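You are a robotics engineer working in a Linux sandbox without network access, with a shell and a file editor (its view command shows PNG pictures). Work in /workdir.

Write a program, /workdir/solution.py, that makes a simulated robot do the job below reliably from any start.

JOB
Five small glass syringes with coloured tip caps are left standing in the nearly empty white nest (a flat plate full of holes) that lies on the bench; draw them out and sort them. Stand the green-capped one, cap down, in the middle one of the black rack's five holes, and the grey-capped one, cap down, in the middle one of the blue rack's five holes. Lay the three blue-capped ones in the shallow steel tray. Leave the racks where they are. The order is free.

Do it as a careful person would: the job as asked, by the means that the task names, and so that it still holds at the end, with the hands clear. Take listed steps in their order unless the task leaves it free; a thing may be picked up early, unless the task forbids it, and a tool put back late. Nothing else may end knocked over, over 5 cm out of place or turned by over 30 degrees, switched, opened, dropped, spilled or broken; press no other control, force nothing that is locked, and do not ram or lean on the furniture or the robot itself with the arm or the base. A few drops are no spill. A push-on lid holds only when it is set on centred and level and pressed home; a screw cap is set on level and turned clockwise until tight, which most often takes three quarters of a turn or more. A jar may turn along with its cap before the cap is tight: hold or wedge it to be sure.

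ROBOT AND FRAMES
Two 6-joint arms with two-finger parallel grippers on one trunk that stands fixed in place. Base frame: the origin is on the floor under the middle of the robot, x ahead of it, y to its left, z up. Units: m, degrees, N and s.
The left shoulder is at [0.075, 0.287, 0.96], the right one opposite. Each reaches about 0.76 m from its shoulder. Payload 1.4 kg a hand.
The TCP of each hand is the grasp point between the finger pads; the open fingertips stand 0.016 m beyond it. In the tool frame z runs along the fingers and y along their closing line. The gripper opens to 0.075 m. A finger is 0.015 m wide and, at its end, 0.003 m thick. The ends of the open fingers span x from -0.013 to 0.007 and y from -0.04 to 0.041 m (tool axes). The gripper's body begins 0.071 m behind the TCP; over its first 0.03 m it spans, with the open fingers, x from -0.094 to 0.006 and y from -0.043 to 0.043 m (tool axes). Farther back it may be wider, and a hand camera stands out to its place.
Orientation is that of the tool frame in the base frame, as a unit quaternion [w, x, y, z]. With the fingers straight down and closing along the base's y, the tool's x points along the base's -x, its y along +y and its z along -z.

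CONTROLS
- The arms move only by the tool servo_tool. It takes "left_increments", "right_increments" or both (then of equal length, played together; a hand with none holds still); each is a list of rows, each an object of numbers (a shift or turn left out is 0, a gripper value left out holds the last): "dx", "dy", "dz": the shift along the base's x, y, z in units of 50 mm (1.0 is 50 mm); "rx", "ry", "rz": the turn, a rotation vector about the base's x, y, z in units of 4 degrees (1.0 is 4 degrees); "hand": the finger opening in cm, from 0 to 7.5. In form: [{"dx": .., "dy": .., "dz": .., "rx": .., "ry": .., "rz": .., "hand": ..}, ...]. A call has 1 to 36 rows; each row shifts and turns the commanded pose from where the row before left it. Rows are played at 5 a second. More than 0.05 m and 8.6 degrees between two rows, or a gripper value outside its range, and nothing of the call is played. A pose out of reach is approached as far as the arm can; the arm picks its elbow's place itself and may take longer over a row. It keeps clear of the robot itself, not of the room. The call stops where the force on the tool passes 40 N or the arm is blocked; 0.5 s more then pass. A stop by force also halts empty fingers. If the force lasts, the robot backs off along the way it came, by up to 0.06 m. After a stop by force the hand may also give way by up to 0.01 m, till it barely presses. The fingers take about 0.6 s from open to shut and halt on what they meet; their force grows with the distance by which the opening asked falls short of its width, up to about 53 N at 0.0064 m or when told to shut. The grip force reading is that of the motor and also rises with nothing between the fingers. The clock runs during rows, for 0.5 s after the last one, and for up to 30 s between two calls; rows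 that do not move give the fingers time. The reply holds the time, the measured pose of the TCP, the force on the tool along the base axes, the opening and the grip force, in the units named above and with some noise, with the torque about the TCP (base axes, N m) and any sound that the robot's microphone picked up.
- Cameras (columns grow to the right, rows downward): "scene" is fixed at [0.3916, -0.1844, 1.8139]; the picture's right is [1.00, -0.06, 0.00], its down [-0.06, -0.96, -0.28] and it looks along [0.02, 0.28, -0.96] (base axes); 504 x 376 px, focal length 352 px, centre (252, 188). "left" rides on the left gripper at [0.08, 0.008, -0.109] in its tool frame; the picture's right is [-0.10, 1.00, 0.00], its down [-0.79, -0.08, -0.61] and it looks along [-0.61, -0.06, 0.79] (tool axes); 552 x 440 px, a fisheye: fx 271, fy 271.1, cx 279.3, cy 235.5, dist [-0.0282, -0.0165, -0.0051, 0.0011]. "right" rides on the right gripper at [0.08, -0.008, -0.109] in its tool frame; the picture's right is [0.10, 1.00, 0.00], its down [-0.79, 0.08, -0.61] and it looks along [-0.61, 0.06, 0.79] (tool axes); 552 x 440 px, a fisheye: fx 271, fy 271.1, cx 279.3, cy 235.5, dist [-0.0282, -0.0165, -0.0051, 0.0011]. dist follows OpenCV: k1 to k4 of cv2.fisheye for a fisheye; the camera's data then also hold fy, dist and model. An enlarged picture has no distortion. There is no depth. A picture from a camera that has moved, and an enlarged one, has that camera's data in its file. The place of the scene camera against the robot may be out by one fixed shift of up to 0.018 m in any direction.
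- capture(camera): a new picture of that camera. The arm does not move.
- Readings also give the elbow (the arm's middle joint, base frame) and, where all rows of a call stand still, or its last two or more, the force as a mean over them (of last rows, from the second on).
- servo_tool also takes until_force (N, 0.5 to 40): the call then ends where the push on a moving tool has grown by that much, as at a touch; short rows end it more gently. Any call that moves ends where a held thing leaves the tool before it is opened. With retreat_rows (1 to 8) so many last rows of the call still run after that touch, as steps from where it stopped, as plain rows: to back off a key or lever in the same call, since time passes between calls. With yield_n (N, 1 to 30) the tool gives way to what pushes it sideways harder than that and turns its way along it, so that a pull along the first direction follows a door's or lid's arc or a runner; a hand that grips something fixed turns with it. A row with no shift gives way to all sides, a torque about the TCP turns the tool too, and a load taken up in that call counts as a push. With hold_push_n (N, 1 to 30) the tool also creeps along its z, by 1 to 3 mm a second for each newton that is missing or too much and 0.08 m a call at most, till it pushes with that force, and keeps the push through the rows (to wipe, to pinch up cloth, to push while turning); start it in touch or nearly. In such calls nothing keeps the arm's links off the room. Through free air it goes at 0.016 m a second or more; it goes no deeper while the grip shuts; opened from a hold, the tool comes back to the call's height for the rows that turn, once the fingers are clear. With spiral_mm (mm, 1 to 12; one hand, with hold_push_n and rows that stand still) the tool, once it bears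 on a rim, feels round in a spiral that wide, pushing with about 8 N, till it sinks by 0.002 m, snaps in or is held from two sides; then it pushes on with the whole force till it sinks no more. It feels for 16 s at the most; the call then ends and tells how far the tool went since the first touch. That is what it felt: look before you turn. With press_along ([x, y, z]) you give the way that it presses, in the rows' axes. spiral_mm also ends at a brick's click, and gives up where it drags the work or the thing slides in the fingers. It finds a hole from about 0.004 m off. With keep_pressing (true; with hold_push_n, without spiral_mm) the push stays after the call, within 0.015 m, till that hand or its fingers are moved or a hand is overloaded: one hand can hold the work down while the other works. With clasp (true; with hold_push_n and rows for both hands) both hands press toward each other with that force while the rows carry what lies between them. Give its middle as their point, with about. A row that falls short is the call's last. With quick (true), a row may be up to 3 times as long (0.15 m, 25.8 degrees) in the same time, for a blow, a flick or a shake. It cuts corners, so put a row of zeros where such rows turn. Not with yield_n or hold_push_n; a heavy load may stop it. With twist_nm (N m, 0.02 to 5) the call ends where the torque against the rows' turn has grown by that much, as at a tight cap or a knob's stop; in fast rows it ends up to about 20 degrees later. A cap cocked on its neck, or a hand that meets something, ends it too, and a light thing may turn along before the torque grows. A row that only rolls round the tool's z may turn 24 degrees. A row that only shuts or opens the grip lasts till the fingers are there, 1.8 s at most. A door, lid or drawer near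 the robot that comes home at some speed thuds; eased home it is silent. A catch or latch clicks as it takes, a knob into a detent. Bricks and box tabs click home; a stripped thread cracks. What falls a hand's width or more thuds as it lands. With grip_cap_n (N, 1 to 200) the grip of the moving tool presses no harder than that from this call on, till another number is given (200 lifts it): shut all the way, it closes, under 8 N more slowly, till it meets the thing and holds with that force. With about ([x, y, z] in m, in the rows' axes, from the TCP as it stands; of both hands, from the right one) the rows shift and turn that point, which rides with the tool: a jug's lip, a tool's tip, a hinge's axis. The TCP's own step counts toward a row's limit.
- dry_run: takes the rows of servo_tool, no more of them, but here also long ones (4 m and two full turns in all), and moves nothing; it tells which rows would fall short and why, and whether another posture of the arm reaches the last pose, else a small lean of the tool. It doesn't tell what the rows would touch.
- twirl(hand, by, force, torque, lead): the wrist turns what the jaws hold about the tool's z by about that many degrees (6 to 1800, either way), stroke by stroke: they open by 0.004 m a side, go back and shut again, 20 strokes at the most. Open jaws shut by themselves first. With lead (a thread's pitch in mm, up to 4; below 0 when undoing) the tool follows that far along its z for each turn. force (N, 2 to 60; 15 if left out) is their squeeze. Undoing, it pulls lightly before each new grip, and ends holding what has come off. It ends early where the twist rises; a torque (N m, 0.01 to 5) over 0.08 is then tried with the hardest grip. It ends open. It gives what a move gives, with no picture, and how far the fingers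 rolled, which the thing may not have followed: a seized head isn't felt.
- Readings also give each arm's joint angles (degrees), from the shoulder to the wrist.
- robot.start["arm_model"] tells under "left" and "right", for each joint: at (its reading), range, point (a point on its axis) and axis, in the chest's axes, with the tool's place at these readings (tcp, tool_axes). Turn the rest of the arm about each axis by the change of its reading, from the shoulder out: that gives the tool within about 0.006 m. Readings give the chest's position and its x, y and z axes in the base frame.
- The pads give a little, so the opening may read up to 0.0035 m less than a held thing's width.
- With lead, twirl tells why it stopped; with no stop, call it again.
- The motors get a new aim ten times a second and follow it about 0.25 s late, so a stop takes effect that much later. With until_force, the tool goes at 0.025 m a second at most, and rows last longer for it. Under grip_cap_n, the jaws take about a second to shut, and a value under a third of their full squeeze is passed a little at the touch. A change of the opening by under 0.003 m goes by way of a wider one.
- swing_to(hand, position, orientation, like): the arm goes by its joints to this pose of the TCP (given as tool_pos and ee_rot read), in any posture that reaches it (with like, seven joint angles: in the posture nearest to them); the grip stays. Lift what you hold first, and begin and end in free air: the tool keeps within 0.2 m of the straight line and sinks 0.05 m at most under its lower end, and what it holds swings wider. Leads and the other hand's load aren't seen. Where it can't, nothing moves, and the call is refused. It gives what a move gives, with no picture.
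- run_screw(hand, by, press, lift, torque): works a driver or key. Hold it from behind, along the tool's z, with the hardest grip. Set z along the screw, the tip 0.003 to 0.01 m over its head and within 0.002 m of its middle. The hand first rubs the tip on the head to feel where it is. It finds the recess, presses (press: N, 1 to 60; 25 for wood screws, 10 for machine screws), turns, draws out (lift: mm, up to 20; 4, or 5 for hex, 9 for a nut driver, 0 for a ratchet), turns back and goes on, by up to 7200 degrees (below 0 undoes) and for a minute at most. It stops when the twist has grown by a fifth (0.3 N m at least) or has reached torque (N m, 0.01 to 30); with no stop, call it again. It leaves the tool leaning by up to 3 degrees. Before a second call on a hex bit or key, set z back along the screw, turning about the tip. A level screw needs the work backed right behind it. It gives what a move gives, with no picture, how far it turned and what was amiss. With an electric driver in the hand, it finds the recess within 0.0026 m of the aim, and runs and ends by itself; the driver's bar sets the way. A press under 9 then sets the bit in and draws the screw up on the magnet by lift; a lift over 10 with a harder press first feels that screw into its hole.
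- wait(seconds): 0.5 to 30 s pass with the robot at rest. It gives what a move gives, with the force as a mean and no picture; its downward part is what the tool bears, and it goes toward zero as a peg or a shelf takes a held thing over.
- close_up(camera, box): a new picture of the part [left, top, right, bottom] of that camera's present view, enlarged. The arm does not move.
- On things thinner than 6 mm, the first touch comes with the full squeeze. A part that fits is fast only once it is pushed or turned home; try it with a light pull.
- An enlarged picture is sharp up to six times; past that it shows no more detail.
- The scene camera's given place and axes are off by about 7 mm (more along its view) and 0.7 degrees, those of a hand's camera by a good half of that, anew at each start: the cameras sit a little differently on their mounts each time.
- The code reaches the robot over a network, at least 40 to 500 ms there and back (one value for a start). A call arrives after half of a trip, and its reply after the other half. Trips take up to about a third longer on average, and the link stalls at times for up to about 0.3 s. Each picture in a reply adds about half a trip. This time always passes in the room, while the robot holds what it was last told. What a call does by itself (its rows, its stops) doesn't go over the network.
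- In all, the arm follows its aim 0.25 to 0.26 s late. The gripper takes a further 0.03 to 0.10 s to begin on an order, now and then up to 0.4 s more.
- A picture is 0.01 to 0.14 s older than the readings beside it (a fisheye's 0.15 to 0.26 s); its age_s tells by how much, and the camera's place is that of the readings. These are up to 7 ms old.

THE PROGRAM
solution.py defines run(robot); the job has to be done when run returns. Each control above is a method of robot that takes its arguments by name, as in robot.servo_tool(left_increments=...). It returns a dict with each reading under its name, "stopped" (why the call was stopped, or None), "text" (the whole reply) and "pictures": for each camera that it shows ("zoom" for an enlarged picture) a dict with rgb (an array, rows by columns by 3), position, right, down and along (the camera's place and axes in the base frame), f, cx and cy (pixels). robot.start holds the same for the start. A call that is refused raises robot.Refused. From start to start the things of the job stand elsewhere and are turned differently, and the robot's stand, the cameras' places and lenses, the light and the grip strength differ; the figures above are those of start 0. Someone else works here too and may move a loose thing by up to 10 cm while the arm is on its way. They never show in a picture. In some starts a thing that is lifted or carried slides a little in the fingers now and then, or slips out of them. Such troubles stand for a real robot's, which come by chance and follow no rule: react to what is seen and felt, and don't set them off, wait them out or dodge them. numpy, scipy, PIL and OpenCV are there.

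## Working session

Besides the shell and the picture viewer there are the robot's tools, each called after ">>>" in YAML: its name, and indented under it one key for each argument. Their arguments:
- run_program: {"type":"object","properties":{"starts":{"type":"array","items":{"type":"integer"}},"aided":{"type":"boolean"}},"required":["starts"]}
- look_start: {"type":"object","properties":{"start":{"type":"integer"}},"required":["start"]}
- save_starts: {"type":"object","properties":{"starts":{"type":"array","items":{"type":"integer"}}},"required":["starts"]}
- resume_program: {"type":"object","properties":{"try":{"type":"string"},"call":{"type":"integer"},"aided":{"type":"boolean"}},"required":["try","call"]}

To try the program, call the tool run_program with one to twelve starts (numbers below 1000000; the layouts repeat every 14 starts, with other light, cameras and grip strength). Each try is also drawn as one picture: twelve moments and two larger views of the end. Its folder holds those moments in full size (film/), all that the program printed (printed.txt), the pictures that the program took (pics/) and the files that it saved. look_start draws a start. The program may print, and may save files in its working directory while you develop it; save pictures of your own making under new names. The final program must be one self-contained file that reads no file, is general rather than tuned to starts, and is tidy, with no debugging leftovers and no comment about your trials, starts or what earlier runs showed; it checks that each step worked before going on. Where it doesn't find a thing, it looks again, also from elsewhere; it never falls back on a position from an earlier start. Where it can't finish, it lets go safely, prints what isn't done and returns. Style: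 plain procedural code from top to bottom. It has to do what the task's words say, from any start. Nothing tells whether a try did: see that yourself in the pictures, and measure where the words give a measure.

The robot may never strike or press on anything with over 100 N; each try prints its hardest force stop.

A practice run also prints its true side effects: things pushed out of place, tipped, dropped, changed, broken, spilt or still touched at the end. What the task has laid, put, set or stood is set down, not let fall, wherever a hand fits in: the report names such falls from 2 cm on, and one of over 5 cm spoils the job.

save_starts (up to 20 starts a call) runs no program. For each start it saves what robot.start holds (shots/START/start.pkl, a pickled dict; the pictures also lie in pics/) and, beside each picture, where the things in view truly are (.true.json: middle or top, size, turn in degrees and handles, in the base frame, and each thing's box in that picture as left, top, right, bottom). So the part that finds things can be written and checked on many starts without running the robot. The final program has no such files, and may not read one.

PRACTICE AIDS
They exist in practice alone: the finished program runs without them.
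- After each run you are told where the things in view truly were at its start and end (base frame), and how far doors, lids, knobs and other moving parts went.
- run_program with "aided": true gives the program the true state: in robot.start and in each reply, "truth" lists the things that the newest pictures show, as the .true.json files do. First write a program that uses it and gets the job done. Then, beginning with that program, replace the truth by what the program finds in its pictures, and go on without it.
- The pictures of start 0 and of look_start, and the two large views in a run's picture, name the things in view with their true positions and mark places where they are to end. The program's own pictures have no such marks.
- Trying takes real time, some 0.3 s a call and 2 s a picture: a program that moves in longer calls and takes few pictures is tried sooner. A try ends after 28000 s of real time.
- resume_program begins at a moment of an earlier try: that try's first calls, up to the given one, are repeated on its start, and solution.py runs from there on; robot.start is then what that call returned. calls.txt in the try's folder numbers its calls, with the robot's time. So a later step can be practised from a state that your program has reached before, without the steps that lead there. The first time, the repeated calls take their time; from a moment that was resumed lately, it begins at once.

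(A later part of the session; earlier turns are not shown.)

View /workdir/pics/a.png

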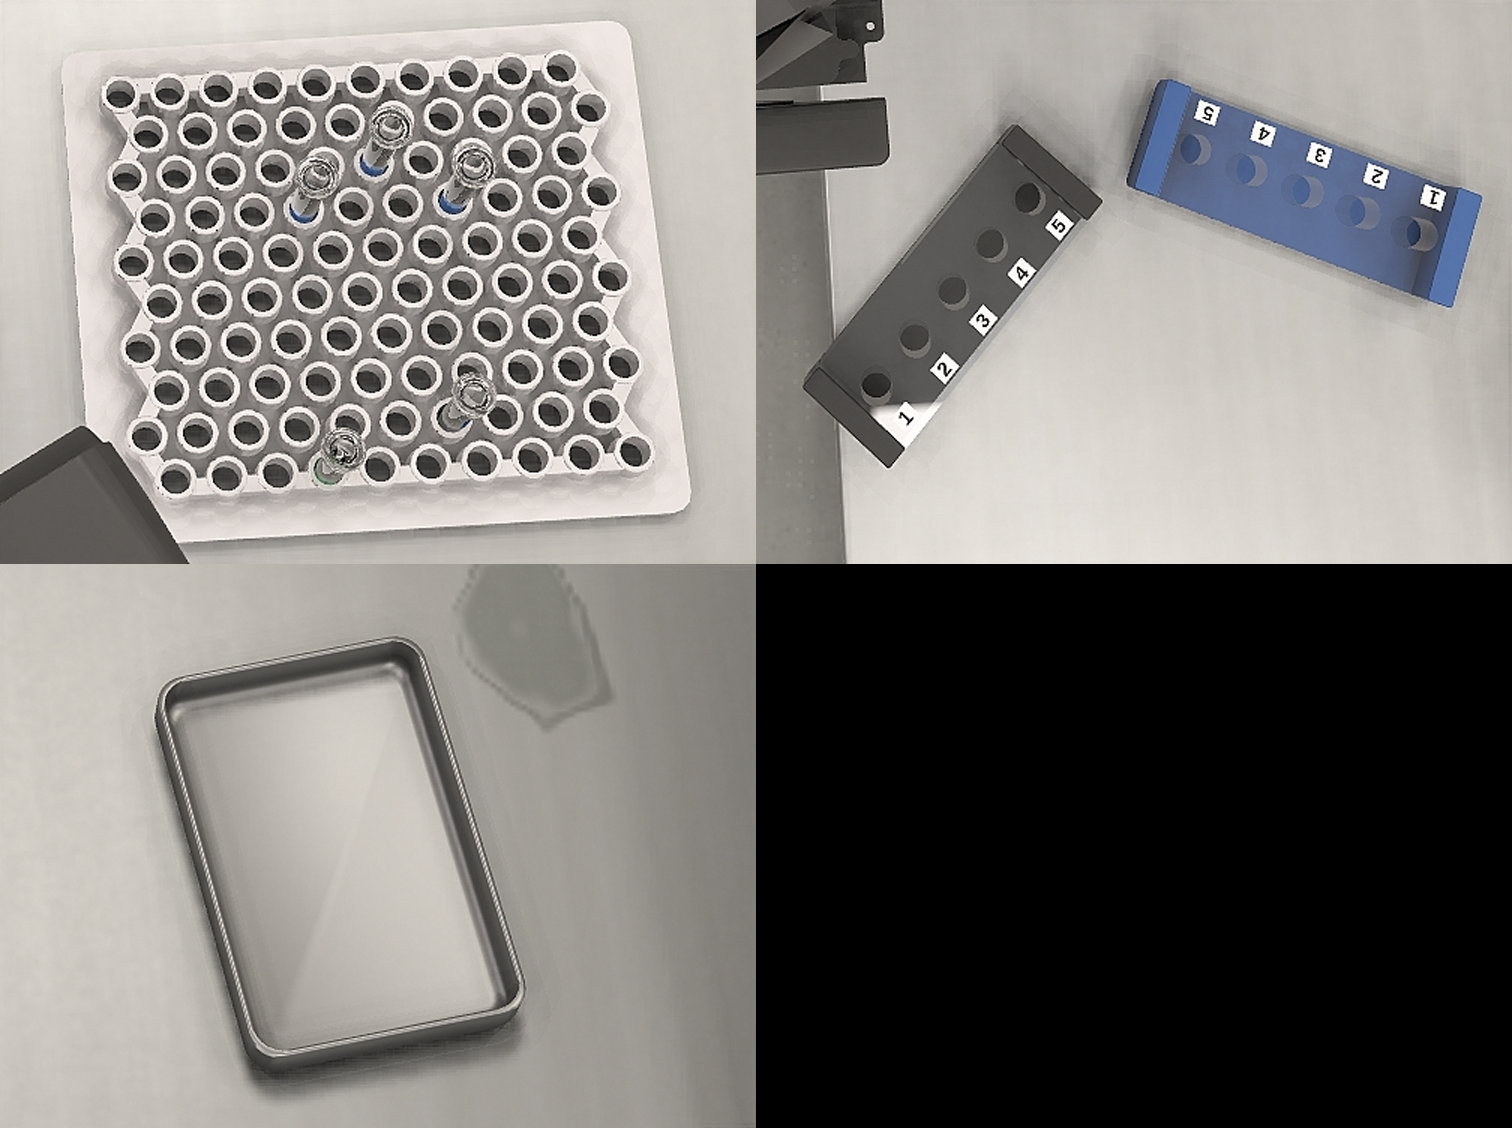

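```bash
cd /workdir; cat > solution.py <<'EOF'
import numpy as np, pickle
from scipy.spatial.transform import Rotation as Rot
np.set_printoptions(precision=4, suppress=True)
DOWN = Rot.from_quat([0,1,0,0])
def pose(r,h):
    q=r[h+'_ee_rot']
    return np.array(r[h+'_tool_pos']), Rot.from_quat([q[1],q[2],q[3],q[0]])
def rows(dp, dr, step=0.03, astep=6, hand=None):
    n=int(max(1,np.ceil(np.linalg.norm(dp)/step),np.ceil(np.degrees(np.linalg.norm(dr))/astep)))
    d=dp/n/0.05; a=np.degrees(dr)/n/4
    row=dict(dx=d[0],dy=d[1],dz=d[2],rx=a[0],ry=a[1],rz=a[2])
    row={k:float(v) for k,v in row.items()}
    if hand is not None: row['hand']=hand
    return [row]*n
S={}
def go(robot,h,p,R,hand=None,**kw):
    p0,R0=pose(S['r'],h)
    r=robot.servo_tool(**{h+'_increments':rows(np.array(p)-p0,(R*R0.inv()).as_rotvec(),hand=hand)},**kw)
    S['r']=r
    p1,R1=pose(r,h)
    print(h,'t',r['clock'],'err',(p1-p)*1000,np.degrees((R1*R.inv()).as_rotvec()),r['stopped'],r[h+'_wrist_force'],r[h+'_joint angles'],list(r.get('pictures',{})))
    return r
def run(robot):
    S['r']=robot.start
    r=go(robot,'left',[0.28,0.35,1.05],DOWN)
    print(r['text'])
    go(robot,'left',[0.28,0.35,1.05],DOWN)
    go(robot,'right',[0.52,0.03,0.95],DOWN)
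    go(robot,'right',[0.52,0.03,0.95],DOWN)
    go(robot,'right',[0.52,0.03,0.95],DOWN)
    r = robot.capture(camera='right')
    print(r['text'])
    r = robot.close_up(camera='right', box=[180,100,380,260])
    print({k:(v if k!='rgb' else v.shape) for k,v in r['pictures']['zoom'].items()})
    go(robot,'right',[0.525,-0.028,0.90],DOWN,hand=3)
    go(robot,'right',[0.525,-0.028,0.90],DOWN,hand=3)
    r = robot.capture(camera='right')
    r = robot.close_up(camera='right', box=[180,130,380,290])
    r = robot.capture(camera='scene')
    go(robot,'right',[0.525,-0.028,0.90],DOWN,hand=0)
    r = robot.capture(camera='right')
    r = robot.close_up(camera='right', box=[180,130,380,290])
    go(robot,'right',[0.42,-0.26,0.92],DOWN,hand=2)
    r = robot.capture(camera='right')
    r = robot.close_up(camera='right', box=[180,130,380,290])
EOF
```

```text
(no output)
```

>>> run_program:
  starts: [0]

```text
start 0: the program ran to its end; ended at 14 s after 18 calls; force stops 0; side effects: none; picture: runs/003_start0/film.png
truly, at the start (base frame, m): green capped syringe middle [0.525, -0.028, 0.832], turned -90.0 degrees; black sample rack hole 3 top [0.424, -0.262, 0.805], turned 46.0 degrees; grey capped syringe middle [0.575, -0.011, 0.832], turned -90.0 degrees; blue sample rack hole 3 top [0.577, -0.23, 0.805], turned 156.0 degrees; blue capped syringe middle [0.525, 0.076, 0.832], turned -90.0 degrees; steel tray middle [0.625, 0.36, 0.809], turned -82.0 degrees; blue capped syringe middle [0.555, 0.093, 0.832], turned -90.0 degrees; blue capped syringe middle [0.585, 0.076, 0.832], turned -90.0 degrees; black sample rack middle [0.424, -0.262, 0.817], turned 46.0 degrees; blue sample rack middle [0.577, -0.23, 0.817], turned 156.0 degrees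; empty syringe nest middle [0.55, 0.05, 0.808], turned -90.0 degrees
truly, at the end (base frame, m): green capped syringe middle [0.525, -0.028, 0.832], turned -90.0 degrees; black sample rack hole 3 top [0.424, -0.262, 0.805], turned 46.0 degrees; grey capped syringe middle [0.575, -0.011, 0.832], turned -90.0 degrees; blue sample rack hole 3 top [0.577, -0.23, 0.805], turned 156.0 degrees; blue capped syringe middle [0.525, 0.076, 0.832], turned -90.0 degrees; steel tray middle [0.625, 0.36, 0.809], turned -82.0 degrees; blue capped syringe middle [0.555, 0.093, 0.832], turned -90.0 degrees; blue capped syringe middle [0.585, 0.076, 0.832], turned -90.0 degrees; black sample rack middle [0.424, -0.262, 0.817], turned 46.0 degrees; blue sample rack middle [0.577, -0.23, 0.817], turned 156.0 degrees; green pot lid middle [0.725, -0.28, 0.879], turned -90.0 degrees; quality sample pot middle [0.725, -0.28, 0.841], turned -90.0 degrees; empty syringe nest middle [0.55, 0.05, 0.808], turned -90.0 degrees; red pot lid middle [0.75, -0.4, 0.879], turned -90.0 degrees; reject pot middle [0.75, -0.4, 0.841], turned -90.0 degrees; row lifter switch middle [0.462, -0.645, 0.888], turned to 45.0 degrees (shut -45.0, open 45.0)
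truly, parts that move: row lifter switch turns from -45 (shut) to 45 (open) degrees: 45 at the start, 45 to 45 on the way, 45 at the end
left t 1.9 err [  -7.1 -107.6  -16.1] [0.1146 0.     0.    ] None [0.9, -0.3, 0.6] [12.7, -0.9, 0.0, 93.2, 87.7, 90.1, 12.6] []
clock: 1.9
left_tool_pos: [0.2729, 0.2424, 1.0339]
left_ee_rot: [0.0, 0.0, 1.0, 0.001]
left_wrist_force: [0.9, -0.3, 0.6]
left_wrist_torque: [0.03, -0.02, 0.05]
left_width: 0.0749
left_finger_force: 0.0
left_joint angles: [12.7, -0.9, 0.0, 93.2, 87.7, 90.1, 12.6]
left_elbow: [0.0757, 0.2954, 1.222]
left hand out of reach, approached as far as the arm can: row 6 (row 6: joint 4 at its end (1 is at the shoulder); short by 0.02 m and 0.0 degrees)
right_tool_pos: [0.3022, -0.1396, 1.0206]
right_ee_rot: [0.0, -0.001, 1.0, 0.004]
right_wrist_force: [-0.7, 0.0, 0.1]
right_wrist_torque: [-0.01, 0.01, 0.03]
right_width: 0.0751
right_finger_force: 0.1
right_joint angles: [29.1, 12.8, 0.0, 81.0, 85.9, 89.6, 29.0]
right_elbow: [0.1302, -0.2603, 1.2174]
left joints allow a turn about the tool's z of: [90.0, -60.0]
chest position: [0.0001, -0.0001, 0.96]
chest axes: [[1.0, 0.0, 0.0], [0.0, 1.0, 0.0], [0.0, 0.0, 1.0]]
left t 2.8 err [ -5.4 -89.5 -15. ] [-0.1146 -0.3438  0.1146] None [1.8, -1.0, 0.2] [8.7, -1.5, 0.0, 93.5, 87.7, 90.0, 8.7] []
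right t 4.2 err [-159.2 -126.6   51.6] [ 0.6875 -0.3438  0.2292] None [-7.7, -5.7, -4.0] [30.4, 29.8, 0.0, 61.9, 87.7, 89.6, 30.2] []
right t 5.0 err [-153.8 -121.7   48.4] [ 0.8021 -0.5729  0.3438] None [-4.5, -3.5, -2.1] [30.6, 31.4, 0.0, 60.0, 87.7, 89.6, 30.3] []
right t 5.9 err [-146.5 -115.9   44.6] [ 0.9167 -0.6875  0.3438] None [-4.8, -3.1, -2.8] [30.8, 33.7, 0.0, 57.3, 88.0, 89.6, 30.5] []
taken
{'position': array([ 0.292 , -0.0959,  1.1032]), 'right': array([-0.1014,  0.9948,  0.015 ]), 'down': array([0.7786, 0.0699, 0.6236]), 'along': array([ 0.6192,  0.0749, -0.7816]), 'f': 637.4, 'cx': 273.5, 'cy': 432.6, 'age_s': 0.198, 'rgb': (552, 552, 3)}
right t 8.1 err [-126.2  -44.8   75.2] [ 1.2604 -1.2604  0.1146] None [-4.9, -2.8, -2.0] [30.5, 40.9, 0.0, 49.9, 87.6, 89.6, 30.4] []
right t 9.0 err [-119.9  -42.1   69.4] [ 1.2604 -1.2604  0.1146] None [-5.8, -1.4, -2.7] [30.4, 42.8, 0.0, 48.0, 87.6, 89.6, 30.3] []
right t 10.8 err [-112.1  -39.1   64.3] [ 1.1458 -1.6041  0.    ] None [-8.9, -4.5, -3.4] [30.3, 45.0, 0.0, 45.2, 87.8, 89.8, 30.3] []
right t 13.4 err [ 1.  -1.  -7.2] [-0.2292  1.1459 -0.3438] None [6.5, 1.6, 0.6] [5.5, 32.4, 0.0, 78.4, 70.4, 90.2, 5.9] []
```

View /workdir/runs/003_start0/film.png

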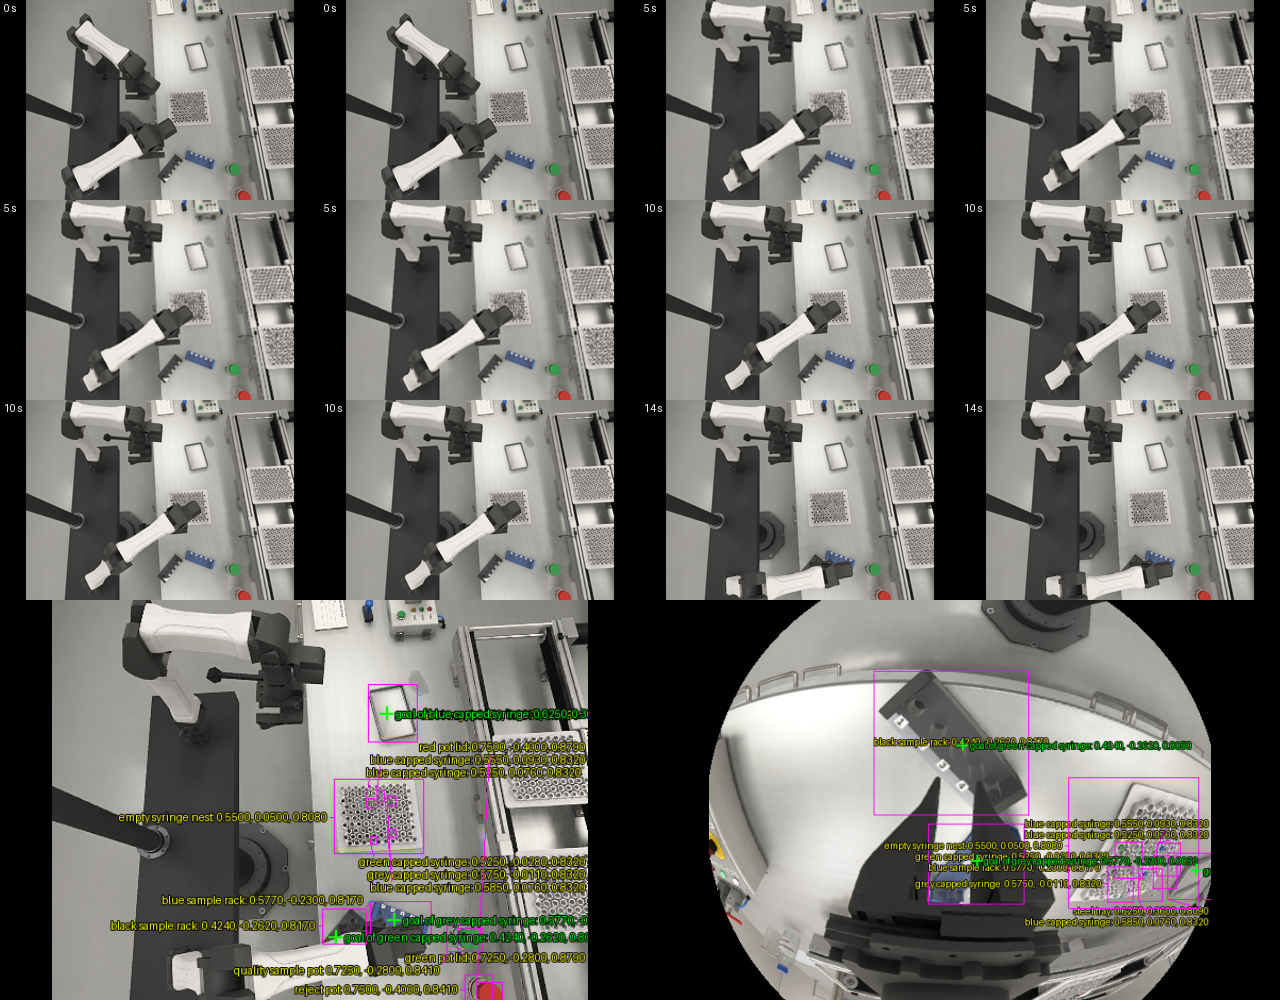

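```bash
cd /workdir; ls runs/003_start0/*; python3 -c "
import cv2, numpy as np,glob
f=sorted(glob.glob('runs/003_start0/pics/*.png'))[3:]
print(f)
ims=[cv2.imread(x) for x in f]
ims=[cv2.copyMakeBorder(i,0,552-i.shape[0],0,552-i.shape[1],0) for i in ims]
ims=[ims[k] for k in (2,3,5,6,7,8)]
cv2.imwrite('pics/a.png',np.vstack([np.hstack(ims[0::2]),np.hstack(ims[1::2])]))"
```

```text
runs/003_start0/calls.txt
runs/003_start0/film.png
runs/003_start0/printed.txt
runs/003_start0/solution.py

runs/003_start0/film:
00_0s.png
01_0s.png
02_5s.png
03_5s.png
04_5s.png
05_5s.png
06_10s.png
07_10s.png
08_10s.png
09_10s.png
10_14s.png
11_14s.png

runs/003_start0/pics:
000_left.json
000_left.png
000_right.json
000_right.png
000_scene.json
000_scene.png
007_right.json
007_right.png
008_zoom.json
008_zoom.png
011_right.json
011_right.png
012_zoom.json
012_zoom.png
013_scene.json
013_scene.png
015_right.json
015_right.png
016_zoom.json
016_zoom.png
018_right.json
018_right.png
019_zoom.json
019_zoom.png
['runs/003_start0/pics/007_right.png', 'runs/003_start0/pics/008_zoom.png', 'runs/003_start0/pics/011_right.png', 'runs/003_start0/pics/012_zoom.png', 'runs/003_start0/pics/013_scene.png', 'runs/003_start0/pics/015_right.png', 'runs/003_start0/pics/016_zoom.png', 'runs/003_start0/pics/018_right.png', 'runs/003_start0/pics/019_zoom.png']
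```

View /workdir/pics/a.png

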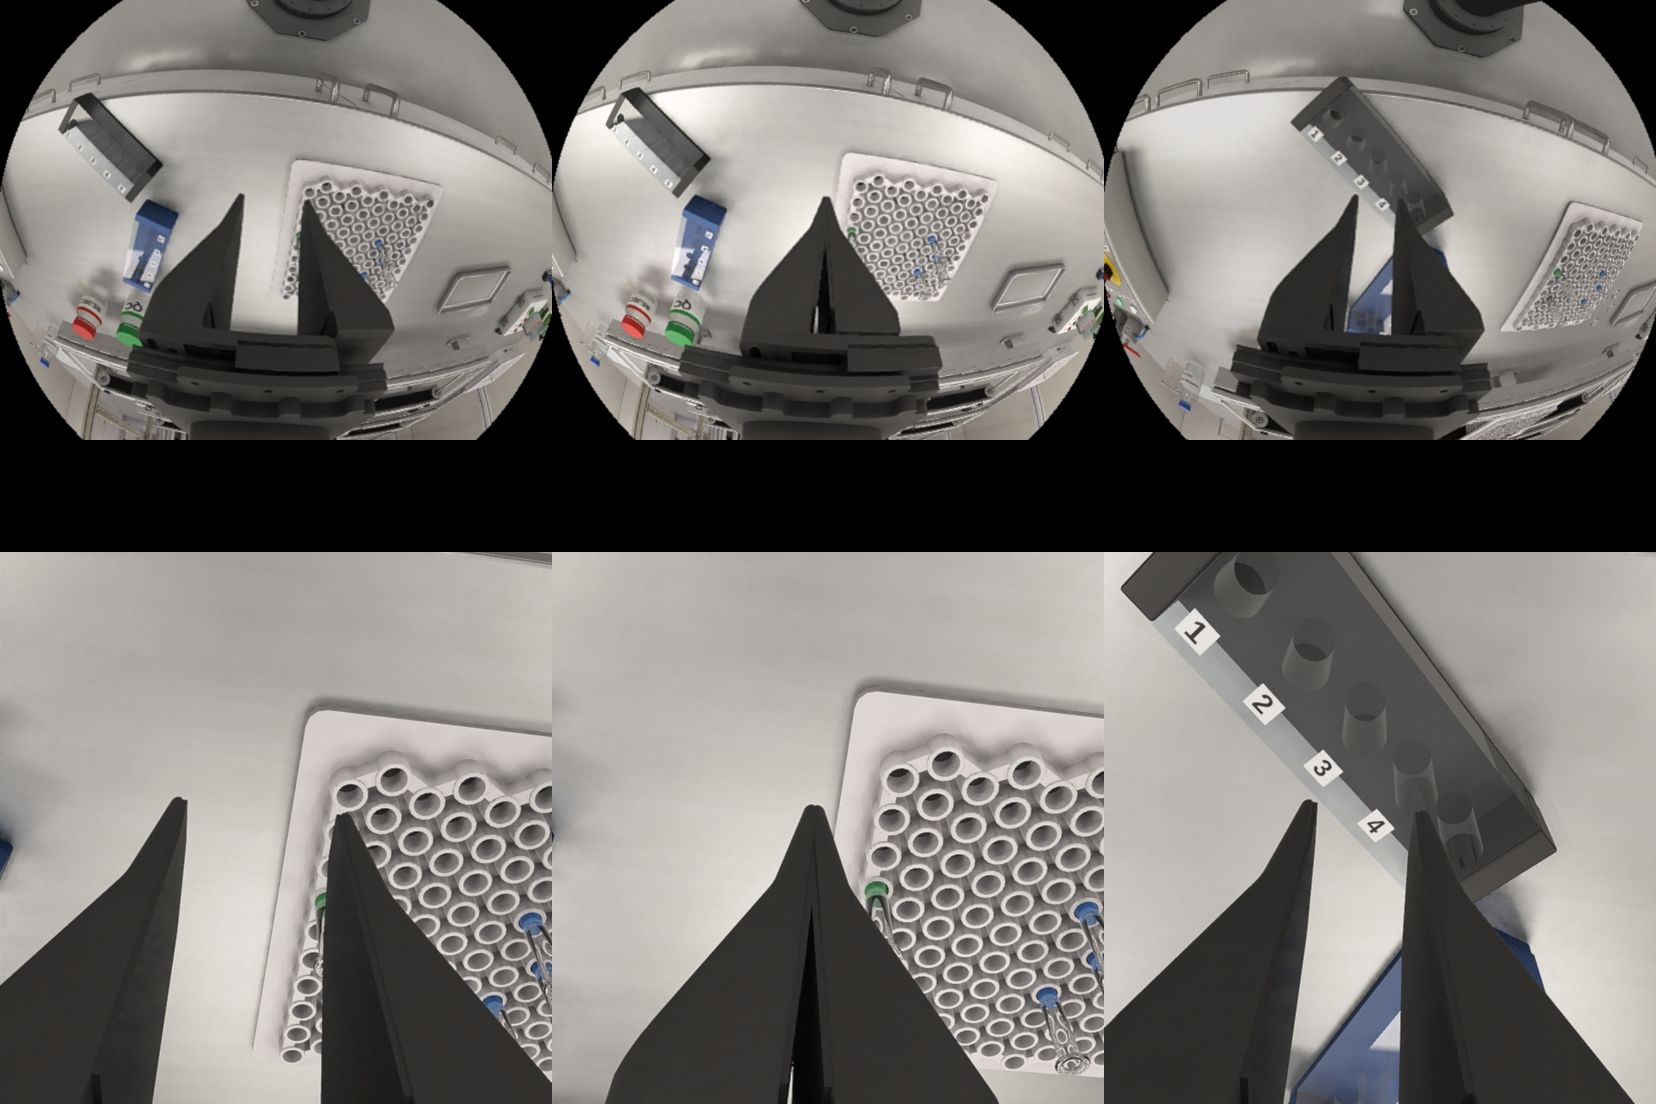

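```bash
cd /workdir; mkdir -p dev; cat > dev/kin.py <<'EOF'
import numpy as np, pickle
from scipy.spatial.transform import Rotation as Rot
np.set_printoptions(precision=4, suppress=True, linewidth=150)
def fk(m,q):
    R=np.eye(3); t=np.zeros(3); pts=[]
    for i in range(7):
        a=np.array(m['axis'][i]); p=np.array(m['point'][i])
        pts.append(R@p+t)
        if np.linalg.norm(a)<.5: continue
        Ri=Rot.from_rotvec(a/np.linalg.norm(a)*np.radians(q[i]-m['at'][i])).as_matrix()
        t=t+R@(p-Ri@p); R=R@Ri
    return R@np.array(m['tcp'])+t+[0,0,.96], R@np.array(m['tool_axes']).T, np.array(pts)+[0,0,.96]
if __name__=='__main__':
    for i in (0,4,6):
        s=pickle.load(open(f'/workdir/shots/{i}/start.pkl','rb'))
        for h in ('left','right'):
            m=s['arm_model'][h]
            p,R,pts=fk(m,[0,0,0,90,0,90,0])
            print(h,p,R.round(3).tolist(),'\n',pts.round(4).tolist())
    m=s['arm_model']['right']
    print(fk(m,[5.5, 32.4, 0.0, 78.4, 70.4, 90.2, 5.9])[0])
    for j in (0,1,3,4,5,6):
      for h in ('left','right'):
        m=s['arm_model'][h]
        q=[0,0,0,90,0,90,0]; R0=fk(m,q)[1]; q[j]+=10
        print(h,j,np.degrees(Rot.from_matrix(fk(m,q)[1]@R0.T).as_rotvec()))
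EOF
python3 dev/kin.py
```

```text
left [0.5654 0.3001 1.2399] [[-0.0, -0.0, 1.0], [0.0, 1.0, 0.0], [-1.0, 0.0, -0.0]] 
 [[0.06, 0.3, 0.9191], [0.08, 0.3, 0.96], [0.08, 0.3, 0.96], [0.08, 0.3, 1.224], [0.325, 0.3, 1.284], [0.399, 0.3, 1.3235], [0.4343, 0.3001, 1.2839]]
right [ 0.5654 -0.2999  1.24  ] [[-0.0, -0.0, 1.0], [-0.0, 1.0, 0.0], [-1.0, -0.0, 0.0]] 
 [[0.06, -0.3, 0.9191], [0.08, -0.3, 0.96], [0.08, -0.3, 0.96], [0.08, -0.3, 1.224], [0.325, -0.3, 1.2841], [0.3991, -0.3, 1.3235], [0.4343, -0.3, 1.284]]
left [0.5653 0.3    1.2401] [[0.0, -0.0, 1.0], [-0.0, 1.0, 0.0], [-1.0, 0.0, 0.0]] 
 [[0.06, 0.3, 0.9191], [0.08, 0.3, 0.96], [0.08, 0.3, 0.96], [0.08, 0.2999, 1.224], [0.3249, 0.3, 1.2841], [0.3989, 0.3001, 1.3236], [0.4342, 0.3001, 1.2841]]
right [ 0.5654 -0.3     1.24  ] [[-0.0, 0.0, 1.0], [-0.0, 1.0, -0.0], [-1.0, -0.0, -0.0]] 
 [[0.06, -0.3, 0.9191], [0.08, -0.3, 0.96], [0.08, -0.3, 0.96], [0.08, -0.3, 1.224], [0.3251, -0.3, 1.2841], [0.3991, -0.3001, 1.3235], [0.4344, -0.3, 1.284]]
left [0.5653 0.3    1.2399] [[-0.0, 0.0, 1.0], [-0.0, 1.0, -0.0], [-1.0, -0.0, -0.0]] 
 [[0.06, 0.3, 0.9191], [0.08, 0.3, 0.96], [0.08, 0.3, 0.96], [0.08, 0.3, 1.224], [0.3251, 0.3, 1.2839], [0.399, 0.3, 1.3234], [0.4344, 0.3, 1.2839]]
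right [ 0.5654 -0.3     1.2401] [[0.0, -0.0, 1.0], [0.0, 1.0, 0.0], [-1.0, 0.0, 0.0]] 
 [[0.06, -0.3, 0.9191], [0.08, -0.2999, 0.96], [0.08, -0.2999, 0.96], [0.08, -0.2999, 1.224], [0.325, -0.3, 1.2841], [0.3991, -0.3, 1.3235], [0.4343, -0.3, 1.284]]
[ 0.421  -0.2613  0.9126]
left 0 [  0.   0. -10.]
right 0 [ 0. -0. 10.]
left 1 [ 0.0008 10.     -0.    ]
right 1 [-0.0002 10.      0.    ]
left 3 [ 0.0008 10.     -0.    ]
right 3 [-0.0002 10.     -0.    ]
left 4 [ 0.0008 10.     -0.    ]
right 4 [-0.0002 10.     -0.    ]
left 5 [ 0.0018  0.0008 10.    ]
right 5 [  0.0002   0.     -10.    ]
left 6 [-10.       0.0014   0.0016]
right 6 [10.      0.0006  0.0003]
```

```bash
cd /workdir; cat > dev/base.py <<'EOF'
import numpy as np, pickle, cv2
from scipy.spatial.transform import Rotation as Rot
np.set_printoptions(precision=4, suppress=True, linewidth=160)
SIDE={'left':1.0,'right':-1.0}
def rx(a): return Rot.from_rotvec([a,0,0]).as_matrix()
def ry(a): return Rot.from_rotvec([0,a,0]).as_matrix()
def rz(a): return Rot.from_rotvec([0,0,a]).as_matrix()
LOW=np.radians([-148,-88,2,-88,-88,-118]); HIGH=np.radians([148,118,175,88,88,118])
FORE=np.hypot(.245,.06); FA=np.arctan2(.06,.245)
def fk(h,q):
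    """q: yaw, shoulder, elbow, pitch, wrist yaw, roll (rad), right-handed"""
    R=rz(q[0]); p=np.array([.06,.3*SIDE[h],.96])+R@[.02,0,0]
    R=R@ry(q[1]); p=p+R@[0,0,.264]
    R=R@ry(q[2]-np.pi/2); p=p+R@[.245,0,.06]
    R=R@ry(q[3]); p=p+R@[.074,0,0]
    R=R@rz(q[4])@rx(q[5])@ry(np.pi/2)
    return p+R@[.044,0,.1663],R
def ik(h,p,R):
    w=np.array(p)-R@[.044,0,.1663]-[.06,.3*SIDE[h],.96]
    q0=np.arctan2(w[1],w[0])
    M=rz(-q0)@R@ry(-np.pi/2)
    pitch=np.arctan2(-M[2,0],M[0,0]); q4=np.arcsin(np.clip(M[1,0],-1,1)); q5=np.arctan2(-M[1,2],M[1,1])
    r=np.hypot(w[0],w[1])-.02-.074*np.cos(pitch); z=w[2]+.074*np.sin(pitch)
    d=np.hypot(r,z); c=(d*d-.264**2-FORE**2)/(2*.264*FORE)
    if abs(c)>1: return None
    b=np.arccos(c)
    q1=np.arctan2(r,z)-np.arctan2(FORE*np.sin(b),.264+FORE*c)
    q2=b+FA
    return np.array([q0,q1,q2,pitch-(q1+q2-np.pi/2),q4,q5])
def margin(q):
    if q is None: return -999
    return np.degrees(min((q-LOW).min(),(HIGH-q).min(),q[2]-FA))
def pose(r,h):
    q=r[h+'_ee_rot']
    return np.array(r[h+'_tool_pos']), Rot.from_quat([q[1],q[2],q[3],q[0]]).as_matrix()
DOWN=np.diag([-1.,1,-1])
def tool(yaw,pitch,roll=0):
    return rz(np.radians(yaw))@ry(-np.radians(pitch))@DOWN@rz(np.radians(roll))
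def rv(R): return Rot.from_matrix(R).as_rotvec()
def row(dp,dr,hand=None):
    d=np.array(dp)/.05; a=np.degrees(dr)/4
    r={k:float(v) for k,v in zip(('dx','dy','dz','rx','ry','rz'),[*d,*a])}
    if hand is not None: r['hand']=float(hand)
    return r
S={}
def call(name,**kw):
    r=getattr(S['robot'],name)(**kw)
    if 'clock' in r: S['r']=r
    return r
def report(h,p,R,tag=''):
    r=S['r']; p1,R1=pose(r,h)
    print(tag,h,'t',r['clock'],'err',((p1-p)*1000).round(1),np.degrees(rv(R1@R.T)).round(1),r['stopped'],r[h+'_wrist_force'],'w',r[h+'_width'],r[h+'_finger_force'],'reach!' if 'out of reach' in r['text'] else '')
def jmove(h,p,R,hand=None):
    p0,R0=pose(S['r'],h); qa=ik(h,p0,R0); qb=ik(h,p,R)
    assert margin(qb)>0,(margin(qb),qb)
    for n in range(2,37):
        ps=[(p0,R0)]+[fk(h,qa+(qb-qa)*k/n) for k in range(1,n+1)]
        d=[(b[0]-a[0],rv(b[1]@a[1].T)) for a,b in zip(ps,ps[1:])]
        if max(np.linalg.norm(x) for x,_ in d)<.04 and max(np.linalg.norm(x) for _,x in d)<np.radians(7.5): break
    call('servo_tool',**{h+'_increments':[row(a,b,hand) for a,b in d]})
    report(h,p,R,'jmove')
def lmove(h,p,R,hand=None,step=.02,**kw):
    p0,R0=pose(S['r'],h); dp=np.array(p)-p0; dr=rv(R@R0.T)
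    n=int(max(1,np.ceil(np.linalg.norm(dp)/step),np.ceil(np.degrees(np.linalg.norm(dr))/6)))
    call('servo_tool',**{h+'_increments':[row(dp/n,dr/n,hand)]*n},**kw)
    report(h,p,R,'lmove')
def project(pic,P):
    d=(np.asarray(P,float)-pic['position'])@np.array([pic['right'],pic['down'],pic['along']]).T
    if pic.get('model')=='fisheye':
        r=np.hypot(d[...,0],d[...,1])+1e-12; t=np.arctan2(r,d[...,2]); k=pic['dist']
        s=t*(1+k[0]*t**2+k[1]*t**4+k[2]*t**6+k[3]*t**8)/r
        return np.stack([pic['cx']+pic['f']*s*d[...,0],pic['cy']+pic['fy']*s*d[...,1]],-1)
    return np.stack([pic['cx']+pic['f']*d[...,0]/d[...,2],pic['cy']+pic['f']*d[...,1]/d[...,2]],-1)
EOF
cat > dev/mk.sh <<'EOF'
#!/bin/bash
cd /workdir; cat dev/base.py "$@" > solution.py
EOF
chmod +x dev/mk.sh
python3 - <<'EOF'
exec(open('/workdir/dev/base.py').read())
s=pickle.load(open('/workdir/shots/0/start.pkl','rb'))
for h in SIDE:
    p,R=pose(s,h); q=ik(h,p,R); print(np.degrees(q), s[h+'_joint angles'], fk(h,q)[0]-p, abs(fk(h,q)[1]-R).max())
for z in (0.85,0.92):
  print('z',z)
  for r in (.3,.35,.4,.45,.5,.55,.6,.65,.7):
    print(r,[int(margin(ik('right',[.06+r,-.3,z],tool(0,a)))) for a in range(-30,90,10)])
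EOF
cat > dev/e1.py <<'EOF'
def run(robot):
    S['robot']=robot; S['r']=robot.start
    sc=robot.start['pictures']['scene']
    def shot(h):
        p,R=pose(S['r'],h)
        print('POSE',p.tolist(),R.tolist())
        c=project(sc,p+R@[-.01,0,-.1])
        robot.close_up(camera='scene',box=[int(c[0]-90),int(c[1]-67),int(c[0]+90),int(c[1]+67)])
    jmove('left',[.35,.4,1.0],tool(15,10))
    for roll,hand in ((0,7.5),(0,2.2),(90,2.2),(-90,2.2)):
        R=tool(30,80,roll)
        jmove('right',[.56,-.05,1.05],R,hand)
        lmove('right',[.56,-.05,1.05],R,hand)
        shot('right')
    p=np.array([.5,-.15,.95]); R=tool(20,30)
    jmove('right',p,R)
    for i in range(3): lmove('right',p,R)
    print('zero rows')
    for i in range(3):
        call('servo_tool',right_increments=[row([0,0,0],[0,0,0])]); report('right',p,R)
    for ax in range(3):
      for sg in (1,-1):
        print('axis',ax,sg)
        for i in range(6):
            d=np.zeros(3); d[ax]=.001*sg
            call('servo_tool',right_increments=[row(d,[0,0,0])]); report('right',p,R)
EOF
dev/mk.sh dev/e1.py
```

```text
[-40.9248  10.9696  83.2685  85.5491  -0.4218 -40.6964] [40.9, 10.9, 0.0, 83.3, 85.5, 89.6, 40.8] [0. 0. 0.] 2.220446049250313e-16
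[29.0633 12.843  80.9874 85.9473  0.4009 28.9495] [29.1, 12.8, 0.0, 81.0, 85.9, 89.6, 29.0] [0. 0. 0.] 1.7477339020466331e-16
z 0.85
0.3 [3, 15, 26, 38, 50, 44, 34, 24, 14, 4, -3, -37]
0.35 [-9, 5, 19, 33, 47, 57, 45, 34, 24, 15, 7, -14]
0.4 [-999, -13, 9, 26, 41, 57, 58, 46, 35, 26, 19, -2]
0.45 [-999, -999, -999, 14, 34, 51, 68, 59, 48, 38, 30, 7]
0.5 [-999, -999, -999, -999, 20, 43, 62, 73, 61, 51, 36, 15]
0.55 [-999, -999, -999, -999, -999, 22, 52, 70, 76, 63, 43, 23]
0.6 [-999, -999, -999, -999, -999, -999, 14, 48, 66, 70, 50, 31]
0.65 [-999, -999, -999, -999, -999, -999, -999, -999, 42, 60, 59, 40]
0.7 [-999, -999, -999, -999, -999, -999, -999, -999, -999, 32, 49, 51]
z 0.92
0.3 [-9, 1, 12, 23, 34, 46, 45, 35, 25, 15, 5, -3]
0.35 [-25, -8, 5, 19, 32, 45, 55, 44, 33, 23, 13, 5]
0.4 [-999, -999, -6, 11, 27, 42, 57, 55, 43, 33, 24, 16]
0.45 [-999, -999, -999, -6, 19, 37, 54, 67, 55, 44, 35, 27]
0.5 [-999, -999, -999, -999, -999, 28, 48, 66, 68, 56, 47, 31]
0.55 [-999, -999, -999, -999, -999, -999, 38, 60, 77, 70, 57, 37]
0.6 [-999, -999, -999, -999, -999, -999, -999, 36, 59, 74, 62, 43]
0.65 [-999, -999, -999, -999, -999, -999, -999, -999, 31, 54, 68, 51]
0.7 [-999, -999, -999, -999, -999, -999, -999, -999, -999, 20, 45, 57]
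```

>>> run_program:
  starts: [0]

```text
start 0: the program ran to its end; ended at 62 s after 56 calls; force stops 0; side effects: none; picture: runs/004_start0/film.png
truly, at the start (base frame, m): green capped syringe middle [0.525, -0.028, 0.832], turned -90.0 degrees; black sample rack hole 3 top [0.424, -0.262, 0.805], turned 46.0 degrees; grey capped syringe middle [0.575, -0.011, 0.832], turned -90.0 degrees; blue sample rack hole 3 top [0.577, -0.23, 0.805], turned 156.0 degrees; blue capped syringe middle [0.525, 0.076, 0.832], turned -90.0 degrees; steel tray middle [0.625, 0.36, 0.809], turned -82.0 degrees; blue capped syringe middle [0.555, 0.093, 0.832], turned -90.0 degrees; blue capped syringe middle [0.585, 0.076, 0.832], turned -90.0 degrees; black sample rack middle [0.424, -0.262, 0.817], turned 46.0 degrees; blue sample rack middle [0.577, -0.23, 0.817], turned 156.0 degrees; empty syringe nest middle [0.55, 0.05, 0.808], turned -90.0 degrees
truly, at the end (base frame, m): green capped syringe middle [0.525, -0.028, 0.832], turned -90.0 degrees; black sample rack hole 3 top [0.424, -0.262, 0.805], turned 46.0 degrees; grey capped syringe middle [0.575, -0.011, 0.832], turned -90.0 degrees; blue sample rack hole 3 top [0.577, -0.23, 0.805], turned 156.0 degrees; blue capped syringe middle [0.525, 0.076, 0.832], turned -90.0 degrees; steel tray middle [0.625, 0.36, 0.809], turned -82.0 degrees; blue capped syringe middle [0.555, 0.093, 0.832], turned -90.0 degrees; blue capped syringe middle [0.585, 0.076, 0.832], turned -90.0 degrees; blue sample rack middle [0.577, -0.23, 0.817], turned 156.0 degrees; black sample rack middle [0.424, -0.262, 0.817], turned 46.0 degrees; empty syringe nest middle [0.55, 0.05, 0.808], turned -90.0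 degrees; green pot lid middle [0.725, -0.28, 0.879], turned -90.0 degrees; quality sample pot middle [0.725, -0.28, 0.841], turned -90.0 degrees; red pot lid middle [0.75, -0.4, 0.879], turned -90.0 degrees; reject pot middle [0.75, -0.4, 0.841], turned -90.0 degrees; syringe middle [0.883, -0.142, 0.884], turned -90.0 degrees
truly, parts that move: green start button slides from 0 (shut) to 4 (open) mm: -0 at the start, -0 to -0 on the way, -0 at the end
e [0.0, 0.9, 0.8] w 0.0223 0.2 
 right t 38.6 err [ 3.2  0.5 -7.9] [-0.1  0.7 -0.2] None [2.1, 1.4, 2.4] w 0.0223 0.1 
 right t 39.5 err [ 3.2  0.3 -7.9] [-0.1  0.7 -0.2] None [2.3, 0.2, 1.1] w 0.0223 0.1 
 right t 40.4 err [  0.4  -0.2 -11.5] [-0.3  1.3 -0.2] None [3.9, 2.0, 0.7] w 0.0223 0.0 
axis 1 1
 right t 41.2 err [  0.1   0.7 -11.6] [-0.2  1.3 -0.2] None [2.8, 1.1, -0.2] w 0.0223 0.1 
 right t 42.1 err [  0.    0.9 -11.6] [-0.2  1.3 -0.2] None [1.7, 0.1, -1.1] w 0.0223 0.1 
 right t 43.0 err [ -0.2   1.4 -11.6] [-0.1  1.3 -0.2] None [0.2, -0.3, -1.2] w 0.0223 0.1 
 right t 43.9 err [ -0.5   2.3 -11.2] [-0.   1.3 -0.4] None [3.1, -0.3, 1.4] w 0.0223 0.0 
 right t 44.8 err [ -0.8   3.1 -11.4] [-0.   1.3 -0.4] None [-2.1, -0.5, -1.4] w 0.0223 0.0 
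 right t 45.7 err [ -0.9   3.8 -11.3] [-0.   1.3 -0.4] None [0.6, -0.7, -0.9] w 0.0223 0.1 
axis 1 -1
 right t 46.6 err [ -0.8   3.5 -11.3] [-0.   1.3 -0.4] None [-1.2, -1.2, -0.9] w 0.0223 0.1 
 right t 47.5 err [ -0.7   3.  -11. ] [ 0.   1.3 -0.5] None [0.2, 0.8, -0.5] w 0.0223 0.0 
 right t 48.4 err [ -0.5   2.6 -11. ] [ 0.   1.3 -0.5] None [-0.7, 0.0, -0.3] w 0.0223 0.1 
 right t 49.3 err [ -0.2   2.  -11.3] [-0.1  1.3 -0.5] None [2.6, 1.3, 0.2] w 0.0223 0.1 
 right t 50.2 err [ -0.1   1.5 -11.3] [-0.1  1.3 -0.5] None [2.5, 0.9, 0.3] w 0.0223 0.0 
 right t 51.1 err [  0.    1.2 -10.9] [-0.1  1.3 -0.5] None [3.2, 1.2, 0.7] w 0.0223 0.1 
axis 2 1
 right t 52.0 err [  0.    1.2 -10.9] [-0.1  1.3 -0.6] None [2.9, 1.9, 0.6] w 0.0223 0.1 
 right t 52.9 err [  0.    1.2 -10.8] [-0.1  1.3 -0.5] None [0.9, 0.6, 0.0] w 0.0223 0.0 
 right t 53.7 err [  0.    1.2 -10.8] [-0.1  1.3 -0.5] None [0.8, 0.5, -1.5] w 0.0223 0.0 
 right t 54.6 err [ -0.5   1.  -10.8] [-0.1  1.4 -0.6] None [-0.7, -0.2, -2.0] w 0.0223 0.1 
 right t 55.5 err [ -1.    0.4 -10.9] [-0.1  1.6 -0.6] None [0.4, 1.4, -1.7] w 0.0223 0.0 
 right t 56.4 err [-0.6  0.7 -9.7] [-0.1  1.6 -0.6] None [-0.4, 0.9, -2.1] w 0.0223 0.0 
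axis 2 -1
 right t 57.3 err [-0.5  0.6 -9.6] [-0.1  1.6 -0.6] None [-1.2, 0.6, -2.3] w 0.0223 0.0 
 right t 58.2 err [-0.5  0.6 -9.6] [-0.1  1.6 -0.6] None [0.5, 1.1, -1.8] w 0.0223 0.0 
 right t 59.1 err [-0.5  0.8 -9.5] [-0.1  1.4 -0.6] None [3.9, 1.2, 1.0] w 0.0223 0.1 
 right t 60.0 err [-0.5  0.8 -9.6] [-0.1  1.6 -0.6] None [1.6, 0.2, -0.6] w 0.0223 0.1 
 right t 60.9 err [ 0.2  0.9 -9.4] [-0.1  1.3 -0.6] None [3.0, 1.7, 0.1] w 0.0223 0.2 
 right t 61.8 err [ 0.4  1.  -9.6] [-0.1  1.3 -0.6] None [3.9, 1.6, 1.1] w 0.0223 0.0
```

```bash
cd /workdir; head -48 runs/004_start0/printed.txt | cut -c1-170; cat > dev/mont.py <<'EOF'
import sys,cv2,numpy as np
# usage: mont.py cols scale files...
cols=int(sys.argv[1]); sc=float(sys.argv[2]); fs=sys.argv[3:]
ims=[cv2.imread(f) for f in fs]
ims=[cv2.resize(i,None,fx=sc,fy=sc,interpolation=cv2.INTER_CUBIC if sc>1 else cv2.INTER_AREA) for i in ims]
H=max(i.shape[0] for i in ims); W=max(i.shape[1] for i in ims)
ims=[cv2.copyMakeBorder(i,0,H-i.shape[0],0,W-i.shape[1],0) for i in ims]
for i,f in zip(ims,fs): cv2.putText(i,f.split('/')[-1][:-4],(4,14),0,.45,(0,255,255),1)
while len(ims)%cols: ims.append(ims[0]*0)
cv2.imwrite('/workdir/pics/a.png',np.vstack([np.hstack(ims[k:k+cols]) for k in range(0,len(ims),cols)]))
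EOF
python3 dev/mont.py 2 1.4 runs/004_start0/pics/*zoom.png
```

```text
jmove left t 2.6 err [ 0.3  2.3 -1.4] [-0.1  0.3  0.1] None [4.2, 2.1, 0.9] w 0.0749 0.0 
jmove right t 5.7 err [-1.2  1.5  7. ] [ 0.2 -0.5 -0.1] None [-2.4, -0.8, 1.3] w 0.0751 0.1 
lmove right t 6.6 err [-0.1 -0.5 -0.4] [0.1 0.  0. ] None [-2.2, -0.5, 1.1] w 0.0751 0.1 
POSE [0.5599, -0.0505, 1.0496] [[-0.15059370170363096, -0.500286904174006, 0.8526632104876972], [-0.08559741046490468, 0.8658588031597447, 0.49291136760322063], [-0.98488
jmove right t 8.4 err [-0.1 -0.4 -0.4] [ 0.1 -0.1 -0.2] None [-2.7, -0.3, 0.2] w 0.0223 0.1 
lmove right t 9.3 err [-0.7  0.4 -0.3] [ 0.1 -0.   0.4] None [-2.3, -0.9, 0.1] w 0.0223 0.0 
POSE [0.5593, -0.0496, 1.0497] [[-0.14899287530127764, -0.505334776867072, 0.8499634618018381], [-0.08567432719231685, 0.8629222761048181, 0.4980211391720475], [-0.985119
jmove right t 12.7 err [1.1 0.  0.2] [-0.1 -0.4  0.6] None [-3.6, -0.5, 0.9] w 0.0223 0.0 
lmove right t 13.5 err [ 1.1 -0.3 -0.8] [-0.1 -0.2  0.3] None [1.0, 0.8, 0.8] w 0.0223 0.0 
POSE [0.5611, -0.0503, 1.0492] [[-0.504417245985824, 0.14725421746349343, 0.8508110468202038], [0.8634549252643238, 0.08941443200685774, 0.49643796328007816], [-0.0029722
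jmove right t 19.4 err [ 2.5  0.2 -9.8] [ 0.9  0.5 -0.1] None [4.0, 1.8, -0.5] w 0.0223 0.0 
lmove right t 20.3 err [-0.2 -1.2 -2.4] [-0.1  0.  -0. ] None [2.9, 0.5, -1.6] w 0.0223 0.2 
POSE [0.5598, -0.0512, 1.0476] [[0.49945672002838837, -0.1504990478856062, 0.8531664675806296], [-0.8663371334609481, -0.08871906877714508, 0.49151693564106524], [0.00171
jmove right t 24.3 err [-3.1  1.  10.8] [-0.7 -0.8  0.4] None [-1.2, -0.7, -0.8] w 0.0223 0.1 
lmove right t 25.2 err [-0.3  0.2  3. ] [-0.2 -0.3  0.2] None [-1.0, 0.2, 1.6] w 0.0223 0.1 
lmove right t 26.1 err [ 0.3 -0.1  0.5] [ 0.1  0.  -0. ] None [0.2, 0.4, 1.1] w 0.0223 0.0 
lmove right t 27.0 err [ 0.3 -0.2  0. ] [ 0.1  0.  -0. ] None [-0.1, 1.1, 1.9] w 0.0223 0.0 
zero rows
 right t 27.9 err [ 0.  -0.2 -0.1] [ 0.1  0.  -0. ] None [-0.5, 1.3, 1.2] w 0.0223 0.0 
 right t 28.8 err [-0.1 -0.2 -0.2] [ 0.1  0.  -0. ] None [-0.1, 1.0, 0.5] w 0.0223 0.0 
 right t 29.6 err [-0.1 -0.2 -0.2] [ 0.1  0.  -0. ] None [-0.4, 0.0, 1.8] w 0.0223 0.0 
axis 0 1
 right t 30.5 err [-0.1 -0.2 -2.5] [-0.   0.2 -0.1] None [-6.1, -1.2, -1.5] w 0.0223 0.2 
 right t 31.4 err [ 0.1 -0.4 -4.9] [-0.1  0.6 -0.1] None [-4.6, -0.9, -0.7] w 0.0223 0.0 
 right t 32.3 err [ 1.3 -0.2 -5.1] [-0.1  0.6 -0.1] None [-6.9, -2.1, -1.7] w 0.0223 0.1 
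 right t 33.2 err [ 2.6  0.3 -4.9] [ 0.1  0.5 -0. ] None [-5.6, -1.6, -1.4] w 0.0223 0.0 
 right t 34.1 err [ 4.2  0.5 -4.7] [ 0.1  0.4 -0.2] None [-5.2, -1.0, -2.1] w 0.0223 0.1 
 right t 35.0 err [ 5.3  0.5 -5.4] [ 0.1  0.4 -0.2] None [-8.6, -1.9, -2.1] w 0.0223 0.0 
axis 0 -1
 right t 35.9 err [ 5.3  0.5 -5.2] [ 0.1  0.4 -0.2] None [-3.5, -1.1, -0.5] w 0.0223 0.0 
 right t 36.8 err [ 5.3  0.4 -5.1] [ 0.1  0.4 -0.2] None [0.6, 0.0, 0.1] w 0.0223 0.0 
 right t 37.7 err [ 5.2  0.6 -5.1] [ 0.1  0.4 -0.2] None [0.0, 0.9, 0.8] w 0.0223 0.2 
 right t 38.6 err [ 3.2  0.5 -7.9] [-0.1  0.7 -0.2] None [2.1, 1.4, 2.4] w 0.0223 0.1 
 right t 39.5 err [ 3.2  0.3 -7.9] [-0.1  0.7 -0.2] None [2.3, 0.2, 1.1] w 0.0223 0.1 
 right t 40.4 err [  0.4  -0.2 -11.5] [-0.3  1.3 -0.2] None [3.9, 2.0, 0.7] w 0.0223 0.0 
axis 1 1
 right t 41.2 err [  0.1   0.7 -11.6] [-0.2  1.3 -0.2] None [2.8, 1.1, -0.2] w 0.0223 0.1 
 right t 42.1 err [  0.    0.9 -11.6] [-0.2  1.3 -0.2] None [1.7, 0.1, -1.1] w 0.0223 0.1 
 right t 43.0 err [ -0.2   1.4 -11.6] [-0.1  1.3 -0.2] None [0.2, -0.3, -1.2] w 0.0223 0.1 
 right t 43.9 err [ -0.5   2.3 -11.2] [-0.   1.3 -0.4] None [3.1, -0.3, 1.4] w 0.0223 0.0 
 right t 44.8 err [ -0.8   3.1 -11.4] [-0.   1.3 -0.4] None [-2.1, -0.5, -1.4] w 0.0223 0.0 
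 right t 45.7 err [ -0.9   3.8 -11.3] [-0.   1.3 -0.4] None [0.6, -0.7, -0.9] w 0.0223 0.1 
axis 1 -1
 right t 46.6 err [ -0.8   3.5 -11.3] [-0.   1.3 -0.4] None [-1.2, -1.2, -0.9] w 0.0223 0.1 
 right t 47.5 err [ -0.7   3.  -11. ] [ 0.   1.3 -0.5] None [0.2, 0.8, -0.5] w 0.0223 0.0 
 right t 48.4 err [ -0.5   2.6 -11. ] [ 0.   1.3 -0.5] None [-0.7, 0.0, -0.3] w 0.0223 0.1 
 right t 49.3 err [ -0.2   2.  -11.3] [-0.1  1.3 -0.5] None [2.6, 1.3, 0.2] w 0.0223 0.1 
 right t 50.2 err [ -0.1   1.5 -11.3] [-0.1  1.3 -0.5] None [2.5, 0.9, 0.3] w 0.0223 0.0 
```

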